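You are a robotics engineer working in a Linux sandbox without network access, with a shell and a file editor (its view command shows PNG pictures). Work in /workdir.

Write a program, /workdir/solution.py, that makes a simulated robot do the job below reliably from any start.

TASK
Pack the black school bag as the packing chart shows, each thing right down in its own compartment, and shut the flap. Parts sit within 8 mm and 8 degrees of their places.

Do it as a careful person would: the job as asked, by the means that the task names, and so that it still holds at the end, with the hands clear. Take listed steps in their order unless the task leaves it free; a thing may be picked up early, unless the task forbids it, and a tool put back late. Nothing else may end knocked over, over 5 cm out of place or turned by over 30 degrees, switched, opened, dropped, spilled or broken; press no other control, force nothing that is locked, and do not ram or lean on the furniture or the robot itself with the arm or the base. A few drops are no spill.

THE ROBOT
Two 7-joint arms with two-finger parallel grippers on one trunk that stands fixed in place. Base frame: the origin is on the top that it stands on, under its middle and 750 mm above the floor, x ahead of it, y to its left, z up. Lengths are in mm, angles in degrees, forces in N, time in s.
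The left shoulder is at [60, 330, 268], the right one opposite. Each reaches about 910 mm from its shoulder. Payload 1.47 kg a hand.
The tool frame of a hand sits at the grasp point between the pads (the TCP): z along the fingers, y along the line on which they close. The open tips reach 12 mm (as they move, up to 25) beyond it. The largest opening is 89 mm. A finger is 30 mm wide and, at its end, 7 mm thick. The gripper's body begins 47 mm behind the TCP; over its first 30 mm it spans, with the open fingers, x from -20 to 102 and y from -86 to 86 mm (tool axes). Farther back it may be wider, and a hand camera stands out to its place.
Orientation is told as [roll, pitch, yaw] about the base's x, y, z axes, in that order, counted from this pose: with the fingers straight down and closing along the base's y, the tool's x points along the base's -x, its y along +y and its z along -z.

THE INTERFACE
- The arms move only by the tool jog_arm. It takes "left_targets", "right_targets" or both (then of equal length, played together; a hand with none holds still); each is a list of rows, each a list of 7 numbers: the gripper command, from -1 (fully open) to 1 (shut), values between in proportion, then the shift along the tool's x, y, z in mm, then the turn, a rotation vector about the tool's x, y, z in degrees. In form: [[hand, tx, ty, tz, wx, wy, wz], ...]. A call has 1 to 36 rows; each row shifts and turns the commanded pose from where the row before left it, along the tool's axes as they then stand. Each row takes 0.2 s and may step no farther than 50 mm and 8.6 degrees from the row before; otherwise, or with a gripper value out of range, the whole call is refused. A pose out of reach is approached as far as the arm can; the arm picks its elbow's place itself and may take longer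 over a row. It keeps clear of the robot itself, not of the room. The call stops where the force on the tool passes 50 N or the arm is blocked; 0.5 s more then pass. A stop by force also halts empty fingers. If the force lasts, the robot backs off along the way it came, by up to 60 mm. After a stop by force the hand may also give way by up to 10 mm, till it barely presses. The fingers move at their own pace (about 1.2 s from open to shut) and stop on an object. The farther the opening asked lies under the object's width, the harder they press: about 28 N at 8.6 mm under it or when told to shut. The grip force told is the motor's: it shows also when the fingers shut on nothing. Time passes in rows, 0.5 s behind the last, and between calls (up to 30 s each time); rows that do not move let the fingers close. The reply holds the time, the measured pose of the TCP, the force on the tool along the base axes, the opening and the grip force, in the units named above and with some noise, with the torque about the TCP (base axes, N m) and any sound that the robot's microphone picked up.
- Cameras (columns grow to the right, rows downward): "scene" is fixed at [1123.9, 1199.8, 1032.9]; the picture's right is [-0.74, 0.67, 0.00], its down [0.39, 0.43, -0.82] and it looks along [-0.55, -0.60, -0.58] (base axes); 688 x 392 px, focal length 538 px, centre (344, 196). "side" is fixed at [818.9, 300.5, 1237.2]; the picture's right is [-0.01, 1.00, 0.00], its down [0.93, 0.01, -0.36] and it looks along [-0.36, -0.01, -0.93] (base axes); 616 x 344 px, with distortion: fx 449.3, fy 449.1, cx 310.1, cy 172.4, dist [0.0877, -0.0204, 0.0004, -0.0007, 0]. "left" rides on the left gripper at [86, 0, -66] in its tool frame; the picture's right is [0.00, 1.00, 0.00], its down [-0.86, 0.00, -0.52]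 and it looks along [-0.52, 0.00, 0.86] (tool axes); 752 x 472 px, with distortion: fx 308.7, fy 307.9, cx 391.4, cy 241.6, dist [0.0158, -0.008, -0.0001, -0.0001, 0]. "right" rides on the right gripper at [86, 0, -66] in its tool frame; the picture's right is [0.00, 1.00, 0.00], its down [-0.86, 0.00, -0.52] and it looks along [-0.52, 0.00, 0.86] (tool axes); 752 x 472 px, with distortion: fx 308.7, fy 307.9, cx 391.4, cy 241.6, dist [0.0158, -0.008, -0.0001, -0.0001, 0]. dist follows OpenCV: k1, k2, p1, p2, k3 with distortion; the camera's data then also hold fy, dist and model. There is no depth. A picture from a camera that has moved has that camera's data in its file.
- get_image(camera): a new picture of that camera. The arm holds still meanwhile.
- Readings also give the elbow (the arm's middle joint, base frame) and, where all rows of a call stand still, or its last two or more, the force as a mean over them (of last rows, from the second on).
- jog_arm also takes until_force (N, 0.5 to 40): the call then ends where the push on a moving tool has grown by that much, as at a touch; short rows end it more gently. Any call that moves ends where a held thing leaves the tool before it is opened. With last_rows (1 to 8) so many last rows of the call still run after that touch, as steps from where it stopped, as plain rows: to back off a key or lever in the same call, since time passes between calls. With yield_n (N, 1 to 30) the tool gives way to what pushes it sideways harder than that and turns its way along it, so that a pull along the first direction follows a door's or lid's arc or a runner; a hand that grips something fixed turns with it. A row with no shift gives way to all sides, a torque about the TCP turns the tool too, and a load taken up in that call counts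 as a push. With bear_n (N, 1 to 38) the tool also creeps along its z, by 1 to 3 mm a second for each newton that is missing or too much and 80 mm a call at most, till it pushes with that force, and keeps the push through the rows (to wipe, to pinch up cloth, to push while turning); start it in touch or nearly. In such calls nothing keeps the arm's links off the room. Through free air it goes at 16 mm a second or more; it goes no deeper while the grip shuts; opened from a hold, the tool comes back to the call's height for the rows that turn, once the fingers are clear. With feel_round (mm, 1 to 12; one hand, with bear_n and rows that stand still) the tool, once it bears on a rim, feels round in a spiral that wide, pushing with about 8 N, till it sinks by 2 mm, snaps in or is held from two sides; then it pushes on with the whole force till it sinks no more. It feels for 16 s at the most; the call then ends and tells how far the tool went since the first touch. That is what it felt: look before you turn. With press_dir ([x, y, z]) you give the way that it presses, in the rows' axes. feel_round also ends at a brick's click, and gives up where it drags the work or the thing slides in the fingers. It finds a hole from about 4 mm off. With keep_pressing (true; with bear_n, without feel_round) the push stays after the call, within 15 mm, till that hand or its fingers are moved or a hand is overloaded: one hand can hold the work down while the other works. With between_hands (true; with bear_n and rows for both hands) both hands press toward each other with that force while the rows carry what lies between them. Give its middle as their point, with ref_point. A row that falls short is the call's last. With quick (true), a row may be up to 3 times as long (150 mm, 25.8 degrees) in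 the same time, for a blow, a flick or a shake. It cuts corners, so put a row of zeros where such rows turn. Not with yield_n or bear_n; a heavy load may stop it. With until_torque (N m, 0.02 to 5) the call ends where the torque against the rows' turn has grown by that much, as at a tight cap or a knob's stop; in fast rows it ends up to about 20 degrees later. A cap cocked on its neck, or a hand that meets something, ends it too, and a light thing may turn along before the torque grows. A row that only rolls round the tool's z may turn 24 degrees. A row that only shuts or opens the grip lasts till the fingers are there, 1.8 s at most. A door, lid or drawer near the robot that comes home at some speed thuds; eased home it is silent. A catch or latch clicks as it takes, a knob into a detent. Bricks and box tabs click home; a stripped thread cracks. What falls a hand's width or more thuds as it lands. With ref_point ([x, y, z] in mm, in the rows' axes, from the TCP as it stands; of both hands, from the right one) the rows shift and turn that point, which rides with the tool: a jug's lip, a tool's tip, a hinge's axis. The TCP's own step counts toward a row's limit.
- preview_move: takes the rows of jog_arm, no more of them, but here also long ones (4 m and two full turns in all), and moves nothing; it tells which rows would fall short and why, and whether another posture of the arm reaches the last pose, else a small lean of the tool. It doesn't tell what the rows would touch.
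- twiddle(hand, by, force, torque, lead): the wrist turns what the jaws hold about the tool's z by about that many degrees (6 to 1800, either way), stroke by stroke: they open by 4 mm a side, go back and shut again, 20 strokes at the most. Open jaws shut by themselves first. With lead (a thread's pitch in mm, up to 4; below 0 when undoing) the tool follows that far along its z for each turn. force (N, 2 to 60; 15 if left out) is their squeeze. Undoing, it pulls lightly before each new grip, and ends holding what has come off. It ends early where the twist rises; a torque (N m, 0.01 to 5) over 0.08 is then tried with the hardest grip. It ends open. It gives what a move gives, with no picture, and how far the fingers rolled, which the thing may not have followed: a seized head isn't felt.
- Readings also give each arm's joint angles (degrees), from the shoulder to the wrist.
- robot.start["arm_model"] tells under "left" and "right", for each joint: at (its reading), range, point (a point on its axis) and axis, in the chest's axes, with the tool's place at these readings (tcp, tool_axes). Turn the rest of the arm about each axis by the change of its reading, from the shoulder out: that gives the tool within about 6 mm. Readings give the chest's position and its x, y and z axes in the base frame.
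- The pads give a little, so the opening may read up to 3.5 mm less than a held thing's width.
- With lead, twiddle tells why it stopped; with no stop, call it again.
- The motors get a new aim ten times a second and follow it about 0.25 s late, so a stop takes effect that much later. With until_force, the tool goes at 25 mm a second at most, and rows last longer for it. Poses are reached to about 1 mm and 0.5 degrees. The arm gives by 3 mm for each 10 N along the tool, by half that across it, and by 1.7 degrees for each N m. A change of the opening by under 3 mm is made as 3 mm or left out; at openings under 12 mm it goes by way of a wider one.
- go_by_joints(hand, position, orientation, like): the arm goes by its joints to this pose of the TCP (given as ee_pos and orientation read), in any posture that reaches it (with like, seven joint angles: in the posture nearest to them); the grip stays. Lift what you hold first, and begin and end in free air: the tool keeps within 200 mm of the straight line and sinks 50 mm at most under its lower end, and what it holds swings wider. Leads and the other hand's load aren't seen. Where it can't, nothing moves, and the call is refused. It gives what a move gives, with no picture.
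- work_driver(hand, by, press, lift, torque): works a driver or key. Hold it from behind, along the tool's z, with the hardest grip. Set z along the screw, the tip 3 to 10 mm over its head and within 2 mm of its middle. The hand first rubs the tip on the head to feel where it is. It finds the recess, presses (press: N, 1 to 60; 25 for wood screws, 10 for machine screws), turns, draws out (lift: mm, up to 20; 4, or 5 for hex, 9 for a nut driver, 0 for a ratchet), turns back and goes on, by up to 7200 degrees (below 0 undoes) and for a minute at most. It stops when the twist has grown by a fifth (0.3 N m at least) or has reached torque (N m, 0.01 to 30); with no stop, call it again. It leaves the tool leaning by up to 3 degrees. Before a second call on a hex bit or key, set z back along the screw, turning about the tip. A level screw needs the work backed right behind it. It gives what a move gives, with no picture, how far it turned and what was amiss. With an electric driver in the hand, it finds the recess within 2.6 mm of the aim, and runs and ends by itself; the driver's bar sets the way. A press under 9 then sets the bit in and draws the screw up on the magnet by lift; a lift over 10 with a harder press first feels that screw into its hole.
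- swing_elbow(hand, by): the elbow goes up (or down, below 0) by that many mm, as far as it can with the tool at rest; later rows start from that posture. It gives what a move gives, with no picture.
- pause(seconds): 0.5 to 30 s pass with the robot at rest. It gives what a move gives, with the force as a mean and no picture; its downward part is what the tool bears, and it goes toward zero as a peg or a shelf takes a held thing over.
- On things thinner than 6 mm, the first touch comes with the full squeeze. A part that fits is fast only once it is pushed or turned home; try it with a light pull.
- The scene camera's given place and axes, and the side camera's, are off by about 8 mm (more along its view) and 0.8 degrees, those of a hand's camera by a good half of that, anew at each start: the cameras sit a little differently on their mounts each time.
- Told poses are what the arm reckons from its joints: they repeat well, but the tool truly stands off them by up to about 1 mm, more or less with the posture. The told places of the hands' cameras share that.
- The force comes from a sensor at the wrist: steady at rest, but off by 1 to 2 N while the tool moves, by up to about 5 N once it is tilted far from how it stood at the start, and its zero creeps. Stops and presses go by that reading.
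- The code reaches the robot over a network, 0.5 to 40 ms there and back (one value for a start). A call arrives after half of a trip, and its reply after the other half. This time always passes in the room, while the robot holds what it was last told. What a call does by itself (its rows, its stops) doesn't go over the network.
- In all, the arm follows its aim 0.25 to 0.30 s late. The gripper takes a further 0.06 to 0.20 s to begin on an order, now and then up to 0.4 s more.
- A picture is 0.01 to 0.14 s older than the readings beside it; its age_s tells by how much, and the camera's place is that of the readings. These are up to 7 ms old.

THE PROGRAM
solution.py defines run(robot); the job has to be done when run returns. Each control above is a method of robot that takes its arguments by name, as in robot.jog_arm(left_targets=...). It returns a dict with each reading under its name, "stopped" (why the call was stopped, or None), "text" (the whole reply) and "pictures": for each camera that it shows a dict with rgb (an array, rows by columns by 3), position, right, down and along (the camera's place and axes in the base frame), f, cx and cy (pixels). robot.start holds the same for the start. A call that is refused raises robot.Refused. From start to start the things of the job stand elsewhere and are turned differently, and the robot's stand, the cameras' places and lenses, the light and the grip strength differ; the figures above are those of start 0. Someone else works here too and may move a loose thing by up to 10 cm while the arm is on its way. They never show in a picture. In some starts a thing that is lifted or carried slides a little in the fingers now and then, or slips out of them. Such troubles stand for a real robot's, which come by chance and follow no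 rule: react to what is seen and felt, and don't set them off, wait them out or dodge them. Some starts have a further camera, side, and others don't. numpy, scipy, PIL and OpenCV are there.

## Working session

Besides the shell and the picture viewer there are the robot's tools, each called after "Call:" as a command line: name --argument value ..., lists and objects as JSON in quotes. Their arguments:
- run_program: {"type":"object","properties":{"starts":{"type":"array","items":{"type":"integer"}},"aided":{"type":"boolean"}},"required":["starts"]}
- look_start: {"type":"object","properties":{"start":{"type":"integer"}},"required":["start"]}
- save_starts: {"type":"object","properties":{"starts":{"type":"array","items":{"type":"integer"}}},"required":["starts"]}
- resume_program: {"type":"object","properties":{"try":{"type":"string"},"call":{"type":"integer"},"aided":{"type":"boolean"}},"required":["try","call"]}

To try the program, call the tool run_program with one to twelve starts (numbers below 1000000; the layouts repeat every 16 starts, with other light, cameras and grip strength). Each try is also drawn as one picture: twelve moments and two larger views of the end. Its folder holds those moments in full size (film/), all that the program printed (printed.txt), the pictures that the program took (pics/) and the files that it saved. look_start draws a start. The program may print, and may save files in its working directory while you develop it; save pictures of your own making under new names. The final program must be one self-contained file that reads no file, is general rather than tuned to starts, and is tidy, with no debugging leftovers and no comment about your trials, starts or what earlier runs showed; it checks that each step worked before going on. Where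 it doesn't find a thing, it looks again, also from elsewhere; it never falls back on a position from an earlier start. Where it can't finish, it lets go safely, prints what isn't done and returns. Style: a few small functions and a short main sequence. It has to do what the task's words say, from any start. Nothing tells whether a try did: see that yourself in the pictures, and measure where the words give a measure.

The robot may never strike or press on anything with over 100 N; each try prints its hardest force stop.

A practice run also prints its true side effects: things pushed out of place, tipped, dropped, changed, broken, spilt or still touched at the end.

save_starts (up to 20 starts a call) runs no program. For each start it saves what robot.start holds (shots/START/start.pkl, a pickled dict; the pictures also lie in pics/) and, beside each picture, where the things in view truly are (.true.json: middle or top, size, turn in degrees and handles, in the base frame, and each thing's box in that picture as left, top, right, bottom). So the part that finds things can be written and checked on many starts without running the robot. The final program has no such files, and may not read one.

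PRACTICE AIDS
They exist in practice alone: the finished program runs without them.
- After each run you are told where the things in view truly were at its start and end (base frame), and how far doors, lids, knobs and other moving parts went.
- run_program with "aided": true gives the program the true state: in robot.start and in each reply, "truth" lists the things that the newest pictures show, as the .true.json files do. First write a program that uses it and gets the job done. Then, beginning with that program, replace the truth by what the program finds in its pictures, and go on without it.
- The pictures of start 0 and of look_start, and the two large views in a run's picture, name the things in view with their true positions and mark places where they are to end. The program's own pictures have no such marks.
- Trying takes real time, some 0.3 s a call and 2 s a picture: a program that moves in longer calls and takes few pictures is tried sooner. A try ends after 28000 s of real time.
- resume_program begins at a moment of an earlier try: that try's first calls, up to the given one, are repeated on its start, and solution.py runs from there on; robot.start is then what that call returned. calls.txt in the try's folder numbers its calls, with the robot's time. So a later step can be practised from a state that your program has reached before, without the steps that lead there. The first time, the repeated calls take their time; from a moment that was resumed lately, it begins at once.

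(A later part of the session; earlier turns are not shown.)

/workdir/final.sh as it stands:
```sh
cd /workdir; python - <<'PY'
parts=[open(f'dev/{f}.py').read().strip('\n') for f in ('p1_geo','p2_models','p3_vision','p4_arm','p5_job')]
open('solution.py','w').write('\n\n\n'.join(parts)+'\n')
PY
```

Call:
resume_program --try "040_start212" --call 154 --aided true

```text
start 212: the program ran to its end; ended at 313 s after 3 calls; force stops 0; side effects: sb pouch is still touched; picture: runs/052_start212/film.png
truly, at the start (base frame, mm): school bag middle [306.0, 202.0, 87.0], turned 78.0 degrees; frosted document case middle [274.0, -124.0, 89.0], turned 85.0 degrees; white magazine middle [322.0, -128.0, 86.0], turned 85.0 degrees; beige reading book middle [370.0, -132.0, 83.0], turned 85.0 degrees; green exercise book middle [418.0, -136.0, 80.0], turned 85.0 degrees; red dictionary middle [360.0, 500.0, 54.0], turned 90.0 degrees; small pencil tin middle [465.0, -139.0, 88.0], turned 85.0 degrees; small teal flask middle [295.0, 573.0, 82.0], turned 90.0 degrees; flowered pencil case middle [440.0, 509.0, 20.0], turned 180.0 degrees; school bag flap middle [171.0, 231.0, 240.0], turned to 150.0 degrees (shut 0.0, open 150.0); book rack middle [370.0, -132.0, 28.0], turned 85.0 degrees; school things tray middle [375.0, 515.0, 6.0], turned 90.0 degrees
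truly, at the end (base frame, mm): school bag middle [306.0, 202.0, 87.0], turned 78.0 degrees; frosted document case middle [274.0, -124.0, 89.0], turned 85.0 degrees; white magazine middle [322.0, -128.0, 86.0], turned 85.0 degrees; beige reading book middle [370.0, -132.0, 83.0], turned 85.0 degrees; green exercise book middle [418.0, -136.0, 80.0], turned 85.0 degrees; red dictionary middle [344.0, 112.0, 90.0], turned 78.0 degrees; small pencil tin middle [465.0, -139.0, 88.0], turned 85.0 degrees; small teal flask middle [306.0, 324.0, 84.0], turned 123.0 degrees; flowered pencil case middle [440.0, 553.0, 284.0], turned -160.0 degrees; school bag flap middle [171.0, 231.0, 240.0], turned to 150.0 degrees (shut 0.0, open 150.0); school things tray middle [375.0, 515.0, 6.0], turned 90.0 degrees; book rack middle [370.0, -132.0, 28.0], turned 85.0 degrees
truly, parts that move: school bag flap turns from 0 (shut) to 150 (open) degrees: 150 at the start, 150 to 150 on the way, 150 at the end
[1] entered [440. 554.  84.] [  0.   0. 110.] [445.7 538.5 342.8] [-96.3  66.9  74.9] cpu 0
```

```bash
cd /workdir; for r in 051 052; do cut -c1-200 runs/${r}_start212/log.txt | grep -v "     T"; done; sh final.sh
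```

```text
grip [-15.4   0.3  59.5] [  1.  108.2  -0.8]
  REFUSED go_by_joints it found no way there; nothing moved [  37.   -0. -101.  119.   64.   97.   56.] [429. 565. 343.] [ -0. -72. -46.]
  [1] 239.0 go_b L [395.6, 539.7, 308.4] [47.3, -0.5, -159.4] F[-0.2, -0.8, -2.7] gap 54.0/27 q[37, -11, -87, 112, 30, 93, -31] 
  REFUSED go_by_joints it found no way there; nothing moved [  37.   -0. -101.  119.   64.   97.   56.] [429. 565. 343.] [ -0. -72. -46.]
  [2] 241.7 go_b L [378.2, 596.7, 327.8] [-1.2, 18.1, 93.8] F[-0.1, -0.4, -1.9] gap 54.0/27 q[38, -20, -74, 104, -3, 90, -120] 
  [3] 244.1 go_b L [445.3, 539.7, 343.1] [-1.0, -71.7, 109.8] F[-0.9, 1.6, 2.0] gap 54.0/26 q[34, 2, -31, 118, -63, 98, -55] 
!! entered [440. 554.  84.] [  0.   0. 110.] [445.3 539.7 343.1] [-98.3  70.   70.8]
grip [-16.4   0.   58.5] [ -0.4 104.2   0.5]
  REFUSED go_by_joints it found no way there; nothing moved [  36.   -2. -101.  121.   67.   97.   54.] [428. 566. 343.] [  1. -76. -45.]
  REFUSED go_by_joints it found no way there; nothing moved [ 33.  -9. -83. 113.  32.  93. -33.] [396. 533. 302.] [  48.   -1. -159.]
  [1] 312.7 go_b L [445.7, 538.5, 342.8] [0.2, -75.7, 110.3] F[-0.9, 1.0, 2.5] gap 54.0/27 q[32, 5, -30, 116, -63, 100, -54] 
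!! entered [440. 554.  84.] [  0.   0. 110.] [445.7 538.5 342.8] [-96.3  66.9  74.9]
```

```bash
cd /workdir; sh final.sh; grep -c "LOG\|pickle\|truth" solution.py; awk 'length>120' solution.py | wc -l; (for i in 16 22; do python3 dry5.py $i $((i+6)) > /tmp/d5_$i.txt 2>&1 & done; wait; cat /tmp/d5_16.txt /tmp/d5_22.txt | cut -c1-200)
```

```text
0
0
16 ['Done.'] calls 222 cpu 17 links 7 ['enter', 'enter'] load te17 re23 fl23 pe28 gr23 be23 wh23 do17
17 ['Done.'] calls 197 cpu 12 links 7 ['enter', 'enter'] load te17 re23 fl23 pe28 gr23 be23 wh23 do17
18 ['Done.'] calls 197 cpu 13 links 6 ['feel', 'take'] load te17 re23 fl23 pe28 gr23 be23 wh23 do17
19 ['Done.'] calls 197 cpu 10 links 3 ['feel', 'take'] load te17 re23 fl23 pe28 gr18 be23 wh23 do17
20 ['Done.'] calls 195 cpu 9 links 8 ['look_round', 'look_closely'] load te17 re23 fl23 pe28 gr23 be23 wh23 do17
21 ['Done.'] calls 195 cpu 12 links 3 ['__init__', 'hinit'] load te17 re23 fl23 pe28 gr23 be23 wh23 do17
22 ['Done.'] calls 220 cpu 23 links 9 ['enter', 'enter'] load te17 re23 fl23 pe28 gr23 be23 wh23 do17
23 ['Done.'] calls 196 cpu 8 links 7 ['__init__', 'hinit'] load te17 re23 fl23 pe28 gr23 be23 wh23 do17
24 ['Done.'] calls 195 cpu 11 links 7 ['__init__', 'hinit'] load te17 re23 fl23 pe28 gr23 be23 wh23 do17
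25 ['Done.'] calls 196 cpu 7 links 10 ['carry', 'land'] load te17 re23 fl23 pe28 gr18 be18 wh18 do13
26 ['Done.'] calls 196 cpu 11 links 8 ['enter', 'enter'] load te17 re23 fl23 pe28 gr23 be23 wh23 do17
27 ['Done.'] calls 195 cpu 15 links 5 ['feel', 'take'] load te17 re23 fl23 pe28 gr23 be23 wh23 do13
```

Call:
run_program --starts '[224,225,226,227,228,229,230,231]'

```text
start 224: the program ran to its end; ended at 487 s after 296 calls; force stops 0; side effects: none; picture: runs/053_start224/film.png
truly, at the start (base frame, mm): school bag middle [340.0, 228.0, 87.0], turned 89.0 degrees; frosted document case middle [277.0, -102.0, 89.0], turned 91.0 degrees; white magazine middle [325.0, -101.0, 86.0], turned 91.0 degrees; beige reading book middle [373.0, -100.0, 83.0], turned 91.0 degrees; green exercise book middle [421.0, -99.0, 80.0], turned 91.0 degrees; red dictionary middle [336.0, 499.0, 54.0], turned 91.0 degrees; small pencil tin middle [469.0, -98.0, 88.0], turned 91.0 degrees; small teal flask middle [270.0, 571.0, 82.0], turned 91.0 degrees; flowered pencil case middle [416.0, 509.0, 20.0], turned -179.0 degrees; school bag flap middle [202.0, 229.0, 240.0], turned to 150.0 degrees (shut 0.0, open 150.0); school things tray middle [351.0, 514.0, 6.0], turned 91.0 degrees; book rack middle [373.0, -100.0, 28.0], turned 91.0 degrees
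truly, at the end (base frame, mm): school bag middle [340.0, 228.0, 87.0], turned 89.0 degrees; frosted document case middle [294.0, 196.0, 87.0], turned 90.0 degrees; white magazine middle [318.0, 195.0, 84.0], turned 90.0 degrees; beige reading book middle [340.0, 193.0, 81.0], turned 89.0 degrees; green exercise book middle [362.0, 197.0, 78.0], turned 89.0 degrees; red dictionary middle [395.0, 150.0, 90.0], turned 89.0 degrees; small pencil tin middle [398.0, 268.0, 86.0], turned 89.0 degrees; small teal flask middle [315.0, 349.0, 84.0], turned 143.0 degrees; flowered pencil case middle [372.0, 345.0, 85.0], turned 89.0 degrees; school bag flap middle [380.0, 227.0, 162.0], turned to -0.0 degrees (shut 0.0, open 150.0); book rack middle [373.0, -100.0, 28.0], turned 91.0 degrees; school things tray middle [351.0, 514.0, 6.0], turned 91.0 degrees
truly, parts that move: school bag flap turns from 0 (shut) to 150 (open) degrees: 150 at the start, -0 to 150 on the way, -0 at the end
Done.

start 225: the program ran to its end; ended at 594 s after 345 calls; force stops 0; side effects: none; picture: runs/053_start225/film.png
truly, at the start (base frame, mm): school bag middle [329.0, 214.0, 87.0], turned 88.0 degrees; frosted document case middle [276.0, -94.0, 89.0], turned 78.0 degrees; white magazine middle [323.0, -104.0, 86.0], turned 78.0 degrees; beige reading book middle [369.0, -114.0, 83.0], turned 78.0 degrees; green exercise book middle [416.0, -124.0, 80.0], turned 78.0 degrees; red dictionary middle [361.0, 490.0, 54.0], turned 93.0 degrees; small pencil tin middle [463.0, -134.0, 88.0], turned 78.0 degrees; small teal flask middle [292.0, 559.0, 82.0], turned 93.0 degrees; flowered pencil case middle [441.0, 503.0, 20.0], turned -177.0 degrees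; school bag flap middle [191.0, 219.0, 240.0], turned to 150.0 degrees (shut 0.0, open 150.0); book rack middle [369.0, -114.0, 28.0], turned 78.0 degrees; school things tray middle [375.0, 506.0, 6.0], turned 93.0 degrees
truly, at the end (base frame, mm): school bag middle [329.0, 214.0, 87.0], turned 88.0 degrees; frosted document case middle [284.0, 184.0, 87.0], turned 88.0 degrees; white magazine middle [306.0, 182.0, 84.0], turned 88.0 degrees; beige reading book middle [328.0, 181.0, 81.0], turned 88.0 degrees; green exercise book middle [351.0, 180.0, 78.0], turned 88.0 degrees; red dictionary middle [383.0, 134.0, 90.0], turned 88.0 degrees; small pencil tin middle [387.0, 253.0, 86.0], turned 88.0 degrees; small teal flask middle [308.0, 334.0, 84.0], turned 134.0 degrees; flowered pencil case middle [364.0, 332.0, 85.0], turned 88.0 degrees; school bag flap middle [370.0, 213.0, 162.0], turned to -0.0 degrees (shut 0.0, open 150.0); book rack middle [369.0, -114.0, 28.0], turned 78.0 degrees; school things tray middle [375.0, 506.0, 6.0], turned 93.0 degrees
truly, parts that move: school bag flap turns from 0 (shut) to 150 (open) degrees: 150 at the start, -0 to 150 on the way, -0 at the end
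pack: the document case is not in the fingers
pack: the document case is not in the fingers
Done.

start 226: the program ran to its end; ended at 577 s after 329 calls; force stops 0; side effects: none; picture: runs/053_start226/film.png
truly, at the start (base frame, mm): school bag middle [463.0, 211.0, 97.0], turned 85.0 degrees; frosted document case middle [296.0, -112.0, 89.0], turned 74.0 degrees; white magazine middle [343.0, -125.0, 86.0], turned 74.0 degrees; beige reading book middle [389.0, -138.0, 83.0], turned 74.0 degrees; green exercise book middle [435.0, -151.0, 80.0], turned 74.0 degrees; red dictionary middle [408.0, 500.0, 54.0], turned 87.0 degrees; small pencil tin middle [481.0, -164.0, 88.0], turned 74.0 degrees; small teal flask middle [347.0, 577.0, 82.0], turned 87.0 degrees; flowered pencil case middle [488.0, 505.0, 20.0], turned 177.0 degrees; packing chart middle [111.0, 637.0, 133.0], turned 80.0 degrees; school things tray middle [423.0, 514.0, 6.0], turned 87.0 degrees; book rack middle [389.0, -138.0, 28.0], turned 74.0 degrees; blue plug middle [436.0, 953.0, 6.0], turned -90.0 degrees
truly, at the end (base frame, mm): school bag middle [365.0, 205.0, 87.0], turned 85.0 degrees; frosted document case middle [317.0, 176.0, 87.0], turned 85.0 degrees; white magazine middle [339.0, 174.0, 84.0], turned 85.0 degrees; beige reading book middle [362.0, 172.0, 81.0], turned 85.0 degrees; green exercise book middle [385.0, 172.0, 78.0], turned 85.0 degrees; red dictionary middle [413.0, 123.0, 90.0], turned 85.0 degrees; small pencil tin middle [426.0, 243.0, 86.0], turned 85.0 degrees; small teal flask middle [350.0, 326.0, 84.0], turned 180.0 degrees; flowered pencil case middle [408.0, 322.0, 85.0], turned 85.0 degrees; school bag flap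 middle [405.0, 202.0, 162.0], turned to -0.0 degrees (shut 0.0, open 150.0); book rack middle [389.0, -138.0, 28.0], turned 74.0 degrees; school things tray middle [423.0, 514.0, 6.0], turned 87.0 degrees
truly, parts that move: school bag flap turns from 0 (shut) to 150 (open) degrees: 149.9 at the start, -0 to 150 on the way, -0 at the end
Done.

start 227: the program ran to its end; ended at 489 s after 296 calls; force stops 0; side effects: none; picture: runs/053_start227/film.png
truly, at the start (base frame, mm): school bag middle [349.0, 210.0, 87.0], turned 85.0 degrees; frosted document case middle [284.0, -143.0, 89.0], turned 99.0 degrees; white magazine middle [331.0, -136.0, 86.0], turned 99.0 degrees; beige reading book middle [379.0, -128.0, 83.0], turned 99.0 degrees; green exercise book middle [426.0, -121.0, 80.0], turned 99.0 degrees; red dictionary middle [338.0, 507.0, 54.0], turned 97.0 degrees; small pencil tin middle [473.0, -113.0, 88.0], turned 99.0 degrees; small teal flask middle [265.0, 572.0, 82.0], turned 97.0 degrees; flowered pencil case middle [417.0, 525.0, 20.0], turned -173.0 degrees; school bag flap middle [211.0, 222.0, 240.0], turned to 150.0 degrees (shut 0.0, open 150.0); school things tray middle [351.0, 524.0, 6.0], turned 97.0 degrees; book rack middle [379.0, -128.0, 28.0], turned 99.0 degrees
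truly, at the end (base frame, mm): school bag middle [349.0, 210.0, 87.0], turned 85.0 degrees; frosted document case middle [302.0, 183.0, 87.0], turned 85.0 degrees; white magazine middle [326.0, 178.0, 84.0], turned 85.0 degrees; beige reading book middle [345.0, 176.0, 81.0], turned 85.0 degrees; green exercise book middle [368.0, 177.0, 78.0], turned 85.0 degrees; red dictionary middle [397.0, 127.0, 90.0], turned 85.0 degrees; small pencil tin middle [408.0, 246.0, 86.0], turned 85.0 degrees; small teal flask middle [335.0, 332.0, 84.0], turned 128.0 degrees; flowered pencil case middle [391.0, 326.0, 85.0], turned 85.0 degrees; school bag flap middle [389.0, 206.0, 162.0], turned to -0.0 degrees (shut 0.0, open 150.0); book rack middle [379.0, -128.0, 28.0], turned 99.0 degrees; school things tray middle [351.0, 524.0, 6.0], turned 97.0 degrees
truly, parts that move: school bag flap turns from 0 (shut) to 150 (open) degrees: 150 at the start, -0 to 150 on the way, -0 at the end
Done.

start 228: the program ran to its end; ended at 504 s after 297 calls; force stops 0; side effects: none; picture: runs/053_start228/film.png
truly, at the start (base frame, mm): school bag middle [306.0, 202.0, 87.0], turned 78.0 degrees; frosted document case middle [274.0, -124.0, 89.0], turned 85.0 degrees; white magazine middle [322.0, -128.0, 86.0], turned 85.0 degrees; beige reading book middle [370.0, -132.0, 83.0], turned 85.0 degrees; green exercise book middle [418.0, -136.0, 80.0], turned 85.0 degrees; red dictionary middle [360.0, 500.0, 54.0], turned 90.0 degrees; small pencil tin middle [465.0, -139.0, 88.0], turned 85.0 degrees; small teal flask middle [295.0, 573.0, 82.0], turned 90.0 degrees; flowered pencil case middle [440.0, 509.0, 20.0], turned 180.0 degrees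; school bag flap middle [171.0, 231.0, 240.0], turned to 150.0 degrees (shut 0.0, open 150.0); book rack middle [370.0, -132.0, 28.0], turned 85.0 degrees; school things tray middle [375.0, 515.0, 6.0], turned 90.0 degrees
truly, at the end (base frame, mm): school bag middle [306.0, 202.0, 87.0], turned 78.0 degrees; frosted document case middle [255.0, 178.0, 87.0], turned 78.0 degrees; white magazine middle [278.0, 174.0, 84.0], turned 78.0 degrees; beige reading book middle [299.0, 170.0, 81.0], turned 78.0 degrees; green exercise book middle [321.0, 166.0, 78.0], turned 78.0 degrees; red dictionary middle [345.0, 113.0, 90.0], turned 77.0 degrees; small pencil tin middle [372.0, 232.0, 86.0], turned 78.0 degrees; small teal flask middle [305.0, 326.0, 84.0], turned 168.0 degrees; flowered pencil case middle [360.0, 312.0, 85.0], turned 78.0 degrees; school bag flap middle [346.0, 193.0, 162.0], turned to -0.0 degrees (shut 0.0, open 150.0); book rack middle [370.0, -132.0, 28.0], turned 85.0 degrees; school things tray middle [375.0, 515.0, 6.0], turned 90.0 degrees
truly, parts that move: school bag flap turns from 0 (shut) to 150 (open) degrees: 150 at the start, -0 to 150 on the way, -0 at the end
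Done.

start 229: the program ran to its end; ended at 747 s after 401 calls; force stops 0; side effects: none; picture: runs/053_start229/film.png
truly, at the start (base frame, mm): school bag middle [338.0, 192.0, 87.0], turned 102.0 degrees; frosted document case middle [283.0, -139.0, 89.0], turned 89.0 degrees; white magazine middle [331.0, -139.0, 86.0], turned 89.0 degrees; beige reading book middle [379.0, -139.0, 83.0], turned 89.0 degrees; green exercise book middle [427.0, -140.0, 80.0], turned 89.0 degrees; red dictionary middle [359.0, 487.0, 54.0], turned 89.0 degrees; small pencil tin middle [475.0, -140.0, 88.0], turned 89.0 degrees; small teal flask middle [295.0, 562.0, 82.0], turned 89.0 degrees; flowered pencil case middle [439.0, 495.0, 20.0], turned 179.0 degrees; school bag flap middle [203.0, 164.0, 240.0], turned to 150.0 degrees (shut 0.0, open 150.0); book rack middle [379.0, -139.0, 28.0], turned 89.0 degrees; school things tray middle [374.0, 502.0, 6.0], turned 89.0 degrees
truly, at the end (base frame, mm): school bag middle [368.0, 196.0, 87.0], turned 100.0 degrees; frosted document case middle [331.0, 156.0, 87.0], turned 100.0 degrees; white magazine middle [351.0, 160.0, 84.0], turned 100.0 degrees; beige reading book middle [373.0, 163.0, 81.0], turned 100.0 degrees; green exercise book middle [397.0, 168.0, 78.0], turned 100.0 degrees; red dictionary middle [437.0, 128.0, 90.0], turned 100.0 degrees; small pencil tin middle [417.0, 248.0, 86.0], turned 100.0 degrees; small teal flask middle [322.0, 311.0, 84.0], turned 146.0 degrees; flowered pencil case middle [379.0, 320.0, 85.0], turned 99.0 degrees; school bag flap middle [408.0, 203.0, 162.0], turned to -0.0 degrees (shut 0.0, open 150.0); book rack middle [379.0, -140.0, 28.0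], turned 89.0 degrees; school things tray middle [374.0, 502.0, 6.0], turned 89.0 degrees
truly, parts that move: school bag flap turns from 0 (shut) to 150 (open) degrees: 150 at the start, -0 to 150 on the way, -0 at the end
pack: the flowered pencil case is not in the fingers
pack: the white magazine is not in the fingers
pack: the white magazine is not in the fingers
Done.

start 230: the program ran to its end; ended at 483 s after 296 calls; force stops 0; side effects: none; picture: runs/053_start230/film.png
truly, at the start (base frame, mm): school bag middle [329.0, 211.0, 87.0], turned 89.0 degrees; frosted document case middle [282.0, -138.0, 89.0], turned 96.0 degrees; white magazine middle [330.0, -133.0, 86.0], turned 96.0 degrees; beige reading book middle [378.0, -128.0, 83.0], turned 96.0 degrees; green exercise book middle [426.0, -123.0, 80.0], turned 96.0 degrees; red dictionary middle [344.0, 498.0, 54.0], turned 98.0 degrees; small pencil tin middle [473.0, -118.0, 88.0], turned 96.0 degrees; small teal flask middle [269.0, 561.0, 82.0], turned 98.0 degrees; flowered pencil case middle [422.0, 519.0, 20.0], turned -172.0 degrees; school bag flap middle [191.0, 213.0, 240.0], turned to 150.0 degrees (shut 0.0, open 150.0); school things tray middle [357.0, 515.0, 6.0], turned 98.0 degrees; book rack middle [378.0, -128.0, 28.0], turned 96.0 degrees
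truly, at the end (base frame, mm): school bag middle [329.0, 211.0, 87.0], turned 89.0 degrees; frosted document case middle [284.0, 180.0, 87.0], turned 89.0 degrees; white magazine middle [305.0, 178.0, 84.0], turned 89.0 degrees; beige reading book middle [328.0, 179.0, 81.0], turned 89.0 degrees; green exercise book middle [351.0, 178.0, 78.0], turned 89.0 degrees; red dictionary middle [384.0, 132.0, 90.0], turned 89.0 degrees; small pencil tin middle [385.0, 252.0, 86.0], turned 89.0 degrees; small teal flask middle [304.0, 330.0, 84.0], turned 114.0 degrees; flowered pencil case middle [361.0, 329.0, 85.0], turned 89.0 degrees; school bag flap middle [369.0, 210.0, 162.0], turned to -0.0 degrees (shut 0.0, open 150.0); book rack middle [378.0, -128.0, 28.0], turned 96.0 degrees; school things tray middle [357.0, 515.0, 6.0], turned 98.0 degrees
truly, parts that move: school bag flap turns from 0 (shut) to 150 (open) degrees: 150 at the start, -0 to 150 on the way, -0 at the end
Done.

start 231: the program ran to its end; ended at 492 s after 296 calls; force stops 0; side effects: none; picture: runs/053_start231/film.png
truly, at the start (base frame, mm): school bag middle [336.0, 214.0, 87.0], turned 89.0 degrees; frosted document case middle [276.0, -139.0, 89.0], turned 103.0 degrees; white magazine middle [323.0, -129.0, 86.0], turned 103.0 degrees; beige reading book middle [370.0, -118.0, 83.0], turned 103.0 degrees; green exercise book middle [417.0, -108.0, 80.0], turned 103.0 degrees; red dictionary middle [357.0, 490.0, 54.0], turned 94.0 degrees; small pencil tin middle [464.0, -97.0, 88.0], turned 103.0 degrees; small teal flask middle [288.0, 559.0, 82.0], turned 94.0 degrees; flowered pencil case middle [436.0, 504.0, 20.0], turned -176.0 degrees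; school bag flap middle [198.0, 217.0, 240.0], turned to 150.0 degrees (shut 0.0, open 150.0); school things tray middle [371.0, 506.0, 6.0], turned 94.0 degrees; book rack middle [370.0, -118.0, 28.0], turned 103.0 degrees
truly, at the end (base frame, mm): school bag middle [336.0, 214.0, 87.0], turned 89.0 degrees; frosted document case middle [292.0, 182.0, 87.0], turned 90.0 degrees; white magazine middle [315.0, 181.0, 84.0], turned 89.0 degrees; beige reading book middle [335.0, 180.0, 81.0], turned 89.0 degrees; green exercise book middle [359.0, 182.0, 78.0], turned 89.0 degrees; red dictionary middle [391.0, 134.0, 90.0], turned 89.0 degrees; small pencil tin middle [394.0, 255.0, 86.0], turned 89.0 degrees; small teal flask middle [312.0, 333.0, 84.0], turned 170.0 degrees; flowered pencil case middle [370.0, 335.0, 85.0], turned 89.0 degrees; school bag flap middle [377.0, 213.0, 162.0], turned to -0.0 degrees (shut 0.0, open 150.0); book rack middle [370.0, -118.0, 28.0], turned 103.0 degrees; school things tray middle [371.0, 506.0, 6.0], turned 94.0 degrees
truly, parts that move: school bag flap turns from 0 (shut) to 150 (open) degrees: 150 at the start, -0 to 150 on the way, -0 at the end
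Done.
```

Call:
run_program --starts '[232,233,234,235,236,237,238,239]'

```text
start 232: the program ran to its end; ended at 501 s after 296 calls; force stops 0; side effects: none; picture: runs/054_start232/film.png
truly, at the start (base frame, mm): school bag middle [341.0, 187.0, 87.0], turned 91.0 degrees; frosted document case middle [253.0, -129.0, 89.0], turned 81.0 degrees; white magazine middle [300.0, -137.0, 86.0], turned 81.0 degrees; beige reading book middle [347.0, -144.0, 83.0], turned 81.0 degrees; green exercise book middle [395.0, -152.0, 80.0], turned 81.0 degrees; red dictionary middle [357.0, 500.0, 54.0], turned 88.0 degrees; small pencil tin middle [442.0, -160.0, 88.0], turned 81.0 degrees; small teal flask middle [294.0, 575.0, 82.0], turned 88.0 degrees; flowered pencil case middle [437.0, 506.0, 20.0], turned 178.0 degrees; school bag flap middle [203.0, 185.0, 240.0], turned to 150.0 degrees (shut 0.0, open 150.0); school things tray middle [372.0, 514.0, 6.0], turned 88.0 degrees; book rack middle [347.0, -144.0, 28.0], turned 81.0 degrees
truly, at the end (base frame, mm): school bag middle [341.0, 187.0, 87.0], turned 91.0 degrees; frosted document case middle [296.0, 154.0, 87.0], turned 91.0 degrees; white magazine middle [321.0, 155.0, 84.0], turned 91.0 degrees; beige reading book middle [343.0, 155.0, 81.0], turned 91.0 degrees; green exercise book middle [364.0, 156.0, 78.0], turned 91.0 degrees; red dictionary middle [398.0, 110.0, 90.0], turned 91.0 degrees; small pencil tin middle [397.0, 229.0, 86.0], turned 91.0 degrees; small teal flask middle [315.0, 307.0, 84.0], turned 135.0 degrees; flowered pencil case middle [370.0, 306.0, 85.0], turned 90.0 degrees; school bag flap middle [382.0, 188.0, 162.0], turned to -0.0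 degrees (shut 0.0, open 150.0); book rack middle [347.0, -144.0, 28.0], turned 81.0 degrees; school things tray middle [372.0, 514.0, 6.0], turned 88.0 degrees
truly, parts that move: school bag flap turns from 0 (shut) to 150 (open) degrees: 150 at the start, -0 to 150 on the way, -0 at the end
Done.

start 233: the program ran to its end; ended at 676 s after 367 calls; force stops 0; side effects: sb pouch on the floor; picture: runs/054_start233/film.png
truly, at the start (base frame, mm): school bag middle [332.0, 223.0, 87.0], turned 84.0 degrees; frosted document case middle [284.0, -132.0, 89.0], turned 99.0 degrees; white magazine middle [332.0, -125.0, 86.0], turned 99.0 degrees; beige reading book middle [379.0, -118.0, 83.0], turned 99.0 degrees; green exercise book middle [427.0, -111.0, 80.0], turned 99.0 degrees; red dictionary middle [350.0, 507.0, 54.0], turned 88.0 degrees; small pencil tin middle [474.0, -103.0, 88.0], turned 99.0 degrees; small teal flask middle [287.0, 582.0, 82.0], turned 88.0 degrees; flowered pencil case middle [430.0, 513.0, 20.0], turned 178.0 degrees; book rack middle [379.0, -118.0, 28.0], turned 99.0 degrees; school things tray middle [365.0, 521.0, 6.0], turned 88.0 degrees
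truly, at the end (base frame, mm): school bag middle [333.0, 223.0, 87.0], turned 84.0 degrees; frosted document case middle [285.0, 195.0, 87.0], turned 85.0 degrees; white magazine middle [307.0, 193.0, 84.0], turned 84.0 degrees; beige reading book middle [328.0, 190.0, 81.0], turned 84.0 degrees; green exercise book middle [352.0, 188.0, 78.0], turned 84.0 degrees; red dictionary middle [382.0, 140.0, 90.0], turned 84.0 degrees; small pencil tin middle [392.0, 262.0, 86.0], turned 84.0 degrees; small teal flask middle [318.0, 347.0, 84.0], turned 129.0 degrees; flowered pencil case middle [921.0, 878.0, -734.0], turned -95.0 degrees; school bag flap middle [195.0, 237.0, 240.0], turned to 150.0 degrees (shut 0.0, open 150.0); book rack middle [379.0, -118.0, 28.0], turned 99.0 degrees
truly, parts that move: school bag flap turns from 0 (shut) to 150 (open) degrees: 150 at the start, 150 to 150 on the way, 150 at the end
pack: the flowered pencil case is not in the fingers
pack: the flowered pencil case is not in the fingers
pack: the left camera cannot be brought round
pack: the beige reading book is not in the fingers
pack: the left camera cannot be brought round
pack: the left camera cannot be brought round
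pack: the left camera cannot be brought round
Not done: the flap is open, and not packed are: flowered pencil case

start 234: the program ran to its end; ended at 514 s after 297 calls; force stops 0; side effects: none; picture: runs/054_start234/film.png
truly, at the start (base frame, mm): school bag middle [345.0, 197.0, 87.0], turned 83.0 degrees; frosted document case middle [273.0, -118.0, 89.0], turned 88.0 degrees; white magazine middle [321.0, -119.0, 86.0], turned 88.0 degrees; beige reading book middle [369.0, -121.0, 83.0], turned 88.0 degrees; green exercise book middle [417.0, -123.0, 80.0], turned 88.0 degrees; red dictionary middle [358.0, 494.0, 54.0], turned 87.0 degrees; small pencil tin middle [465.0, -124.0, 88.0], turned 88.0 degrees; small teal flask middle [297.0, 570.0, 82.0], turned 87.0 degrees; flowered pencil case middle [438.0, 499.0, 20.0], turned 177.0 degrees; school bag flap middle [208.0, 215.0, 240.0], turned to 150.0 degrees (shut 0.0, open 150.0); book rack middle [369.0, -121.0, 28.0], turned 88.0 degrees
truly, at the end (base frame, mm): school bag middle [345.0, 197.0, 87.0], turned 83.0 degrees; frosted document case middle [296.0, 170.0, 87.0], turned 83.0 degrees; white magazine middle [318.0, 166.0, 84.0], turned 83.0 degrees; beige reading book middle [340.0, 163.0, 81.0], turned 83.0 degrees; green exercise book middle [362.0, 161.0, 78.0], turned 83.0 degrees; red dictionary middle [390.0, 114.0, 90.0], turned 83.0 degrees; small pencil tin middle [405.0, 233.0, 86.0], turned 83.0 degrees; small teal flask middle [337.0, 319.0, 84.0], turned 164.0 degrees; flowered pencil case middle [390.0, 312.0, 85.0], turned 83.0 degrees; school bag flap middle [385.0, 192.0, 162.0], turned to -0.0 degrees (shut 0.0, open 150.0); book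 rack middle [369.0, -121.0, 28.0], turned 88.0 degrees; school things tray middle [374.0, 508.0, 6.0], turned 87.0 degrees
truly, parts that move: school bag flap turns from 0 (shut) to 150 (open) degrees: 150 at the start, -0 to 150 on the way, -0 at the end
Done.

start 235: the program ran to its end; ended at 489 s after 295 calls; force stops 0; side effects: none; picture: runs/054_start235/film.png
truly, at the start (base frame, mm): school bag middle [323.0, 205.0, 87.0], turned 85.0 degrees; frosted document case middle [283.0, -134.0, 89.0], turned 95.0 degrees; white magazine middle [330.0, -129.0, 86.0], turned 95.0 degrees; beige reading book middle [378.0, -124.0, 83.0], turned 95.0 degrees; green exercise book middle [426.0, -120.0, 80.0], turned 95.0 degrees; red dictionary middle [354.0, 491.0, 54.0], turned 85.0 degrees; small pencil tin middle [474.0, -115.0, 88.0], turned 95.0 degrees; small teal flask middle [295.0, 569.0, 82.0], turned 85.0 degrees; flowered pencil case middle [434.0, 493.0, 20.0], turned 175.0 degrees; school bag flap middle [185.0, 216.0, 240.0], turned to 150.0 degrees (shut 0.0, open 150.0); school things tray middle [370.0, 505.0, 6.0], turned 85.0 degrees; book rack middle [378.0, -124.0, 28.0], turned 95.0 degrees
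truly, at the end (base frame, mm): school bag middle [323.0, 205.0, 87.0], turned 85.0 degrees; frosted document case middle [277.0, 177.0, 87.0], turned 85.0 degrees; white magazine middle [300.0, 175.0, 84.0], turned 85.0 degrees; beige reading book middle [321.0, 172.0, 81.0], turned 85.0 degrees; green exercise book middle [343.0, 171.0, 78.0], turned 85.0 degrees; red dictionary middle [372.0, 122.0, 90.0], turned 85.0 degrees; small pencil tin middle [385.0, 242.0, 86.0], turned 86.0 degrees; small teal flask middle [308.0, 327.0, 84.0], turned 131.0 degrees; flowered pencil case middle [363.0, 321.0, 85.0], turned 85.0 degrees; school bag flap middle [363.0, 202.0, 162.0], turned to -0.0 degrees (shut 0.0, open 150.0); book rack middle [378.0, -124.0, 28.0], turned 95.0 degrees; school things tray middle [370.0, 505.0, 6.0], turned 85.0 degrees
truly, parts that move: school bag flap turns from 0 (shut) to 150 (open) degrees: 150 at the start, -0 to 150 on the way, -0 at the end
Done.

start 236: the program ran to its end; ended at 576 s after 331 calls; force stops 0; side effects: none; picture: runs/054_start236/film.png
truly, at the start (base frame, mm): school bag middle [351.0, 198.0, 87.0], turned 103.0 degrees; frosted document case middle [278.0, -123.0, 89.0], turned 80.0 degrees; white magazine middle [325.0, -131.0, 86.0], turned 80.0 degrees; beige reading book middle [372.0, -139.0, 83.0], turned 80.0 degrees; green exercise book middle [419.0, -148.0, 80.0], turned 80.0 degrees; red dictionary middle [360.0, 506.0, 54.0], turned 94.0 degrees; small pencil tin middle [467.0, -156.0, 88.0], turned 80.0 degrees; small teal flask middle [290.0, 574.0, 82.0], turned 94.0 degrees; flowered pencil case middle [439.0, 520.0, 20.0], turned -176.0 degrees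; school bag flap middle [217.0, 165.0, 240.0], turned to 150.0 degrees (shut 0.0, open 150.0); book rack middle [372.0, -139.0, 28.0], turned 80.0 degrees
truly, at the end (base frame, mm): school bag middle [382.0, 197.0, 87.0], turned 104.0 degrees; frosted document case middle [347.0, 155.0, 87.0], turned 104.0 degrees; white magazine middle [369.0, 158.0, 84.0], turned 104.0 degrees; beige reading book middle [391.0, 166.0, 81.0], turned 104.0 degrees; green exercise book middle [413.0, 171.0, 78.0], turned 104.0 degrees; red dictionary middle [455.0, 135.0, 90.0], turned 105.0 degrees; small pencil tin middle [429.0, 254.0, 86.0], turned 104.0 degrees; small teal flask middle [327.0, 308.0, 84.0], turned -175.0 degrees; flowered pencil case middle [383.0, 320.0, 85.0], turned 104.0 degrees; school bag flap middle [422.0, 207.0, 162.0], turned to -0.0 degrees (shut 0.0, open 150.0); book rack middle [372.0, -139.0, 28.0], turned 80.0 degrees; school things tray middle [374.0, 522.0, 6.0], turned 94.0 degrees
truly, parts that move: school bag flap turns from 0 (shut) to 150 (open) degrees: 150 at the start, -0 to 150 on the way, -0 at the end
Done.

start 237: the program ran to its end; ended at 502 s after 296 calls; force stops 0; side effects: none; picture: runs/054_start237/film.png
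truly, at the start (base frame, mm): school bag middle [357.0, 215.0, 87.0], turned 90.0 degrees; frosted document case middle [289.0, -154.0, 89.0], turned 106.0 degrees; white magazine middle [335.0, -141.0, 86.0], turned 106.0 degrees; beige reading book middle [381.0, -128.0, 83.0], turned 106.0 degrees; green exercise book middle [427.0, -114.0, 80.0], turned 106.0 degrees; red dictionary middle [351.0, 492.0, 54.0], turned 86.0 degrees; small pencil tin middle [473.0, -101.0, 88.0], turned 106.0 degrees; small teal flask middle [290.0, 569.0, 82.0], turned 86.0 degrees; flowered pencil case middle [431.0, 496.0, 20.0], turned 176.0 degrees; school bag flap middle [219.0, 216.0, 240.0], turned to 150.0 degrees (shut 0.0, open 150.0); book rack middle [381.0, -128.0, 28.0], turned 106.0 degrees; school things tray middle [367.0, 506.0, 6.0], turned 86.0 degrees
truly, at the end (base frame, mm): school bag middle [357.0, 215.0, 87.0], turned 90.0 degrees; frosted document case middle [312.0, 182.0, 87.0], turned 90.0 degrees; white magazine middle [335.0, 183.0, 84.0], turned 89.0 degrees; beige reading book middle [358.0, 183.0, 81.0], turned 89.0 degrees; green exercise book middle [379.0, 184.0, 78.0], turned 90.0 degrees; red dictionary middle [413.0, 137.0, 90.0], turned 89.0 degrees; small pencil tin middle [414.0, 256.0, 86.0], turned 90.0 degrees; small teal flask middle [331.0, 336.0, 84.0], turned 116.0 degrees; flowered pencil case middle [388.0, 334.0, 85.0], turned 90.0 degrees; school bag flap middle [397.0, 215.0, 162.0], turned to -0.0 degrees (shut 0.0, open 150.0); book rack middle [381.0, -128.0, 28.0], turned 106.0 degrees; school things tray middle [367.0, 506.0, 6.0], turned 86.0 degrees
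truly, parts that move: school bag flap turns from 0 (shut) to 150 (open) degrees: 150 at the start, -0 to 150 on the way, -0 at the end
Done.

start 238: the program ran to its end; ended at 516 s after 296 calls; force stops 0; side effects: none; picture: runs/054_start238/film.png
truly, at the start (base frame, mm): school bag middle [359.0, 199.0, 87.0], turned 103.0 degrees; frosted document case middle [278.0, -139.0, 89.0], turned 90.0 degrees; white magazine middle [326.0, -139.0, 86.0], turned 90.0 degrees; beige reading book middle [374.0, -139.0, 83.0], turned 90.0 degrees; green exercise book middle [422.0, -140.0, 80.0], turned 90.0 degrees; red dictionary middle [347.0, 509.0, 54.0], turned 86.0 degrees; small pencil tin middle [470.0, -140.0, 88.0], turned 90.0 degrees; small teal flask middle [287.0, 586.0, 82.0], turned 86.0 degrees; flowered pencil case middle [427.0, 512.0, 20.0], turned 176.0 degrees; school bag flap middle [225.0, 167.0, 240.0], turned to 150.0 degrees (shut 0.0, open 150.0); book rack middle [374.0, -139.0, 28.0], turned 90.0 degrees; school things tray middle [363.0, 523.0, 6.0], turned 86.0 degrees
truly, at the end (base frame, mm): school bag middle [359.0, 200.0, 87.0], turned 103.0 degrees; frosted document case middle [324.0, 158.0, 87.0], turned 104.0 degrees; white magazine middle [345.0, 163.0, 84.0], turned 104.0 degrees; beige reading book middle [368.0, 167.0, 81.0], turned 104.0 degrees; green exercise book middle [390.0, 173.0, 78.0], turned 103.0 degrees; red dictionary middle [432.0, 138.0, 90.0], turned 104.0 degrees; small pencil tin middle [404.0, 253.0, 86.0], turned 104.0 degrees; small teal flask middle [307.0, 309.0, 84.0], turned 150.0 degrees; flowered pencil case middle [359.0, 324.0, 85.0], turned 104.0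 degrees; school bag flap middle [399.0, 209.0, 162.0], turned to -0.0 degrees (shut 0.0, open 150.0); book rack middle [374.0, -139.0, 28.0], turned 90.0 degrees; school things tray middle [363.0, 523.0, 6.0], turned 86.0 degrees
truly, parts that move: school bag flap turns from 0 (shut) to 150 (open) degrees: 150 at the start, -0 to 150 on the way, -0 at the end
Done.

start 239: the program ran to its end; ended at 499 s after 296 calls; force stops 0; side effects: none; picture: runs/054_start239/film.png
truly, at the start (base frame, mm): school bag middle [353.0, 216.0, 87.0], turned 82.0 degrees; frosted document case middle [278.0, -139.0, 89.0], turned 87.0 degrees; white magazine middle [326.0, -141.0, 86.0], turned 87.0 degrees; beige reading book middle [374.0, -144.0, 83.0], turned 87.0 degrees; green exercise book middle [422.0, -146.0, 80.0], turned 87.0 degrees; red dictionary middle [360.0, 500.0, 54.0], turned 90.0 degrees; small pencil tin middle [470.0, -149.0, 88.0], turned 87.0 degrees; small teal flask middle [295.0, 573.0, 82.0], turned 90.0 degrees; flowered pencil case middle [440.0, 509.0, 20.0], turned -180.0 degrees; school bag flap middle [216.0, 234.0, 240.0], turned to 150.0 degrees (shut 0.0, open 150.0); book rack middle [374.0, -144.0, 28.0], turned 87.0 degrees
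truly, at the end (base frame, mm): school bag middle [353.0, 216.0, 87.0], turned 82.0 degrees; frosted document case middle [306.0, 189.0, 87.0], turned 82.0 degrees; white magazine middle [326.0, 185.0, 84.0], turned 83.0 degrees; beige reading book middle [350.0, 182.0, 81.0], turned 83.0 degrees; green exercise book middle [372.0, 180.0, 78.0], turned 82.0 degrees; red dictionary middle [398.0, 130.0, 90.0], turned 82.0 degrees; small pencil tin middle [414.0, 250.0, 86.0], turned 83.0 degrees; small teal flask middle [345.0, 338.0, 84.0], turned 125.0 degrees; flowered pencil case middle [399.0, 331.0, 85.0], turned 82.0 degrees; school bag flap middle [393.0, 210.0, 162.0], turned to -0.0 degrees (shut 0.0, open 150.0); book rack middle [374.0, -144.0, 28.0], turned 87.0 degrees; school things tray middle [375.0, 515.0, 6.0], turned 90.0 degrees
truly, parts that move: school bag flap turns from 0 (shut) to 150 (open) degrees: 150 at the start, -0 to 150 on the way, -0 at the end
Done.
```

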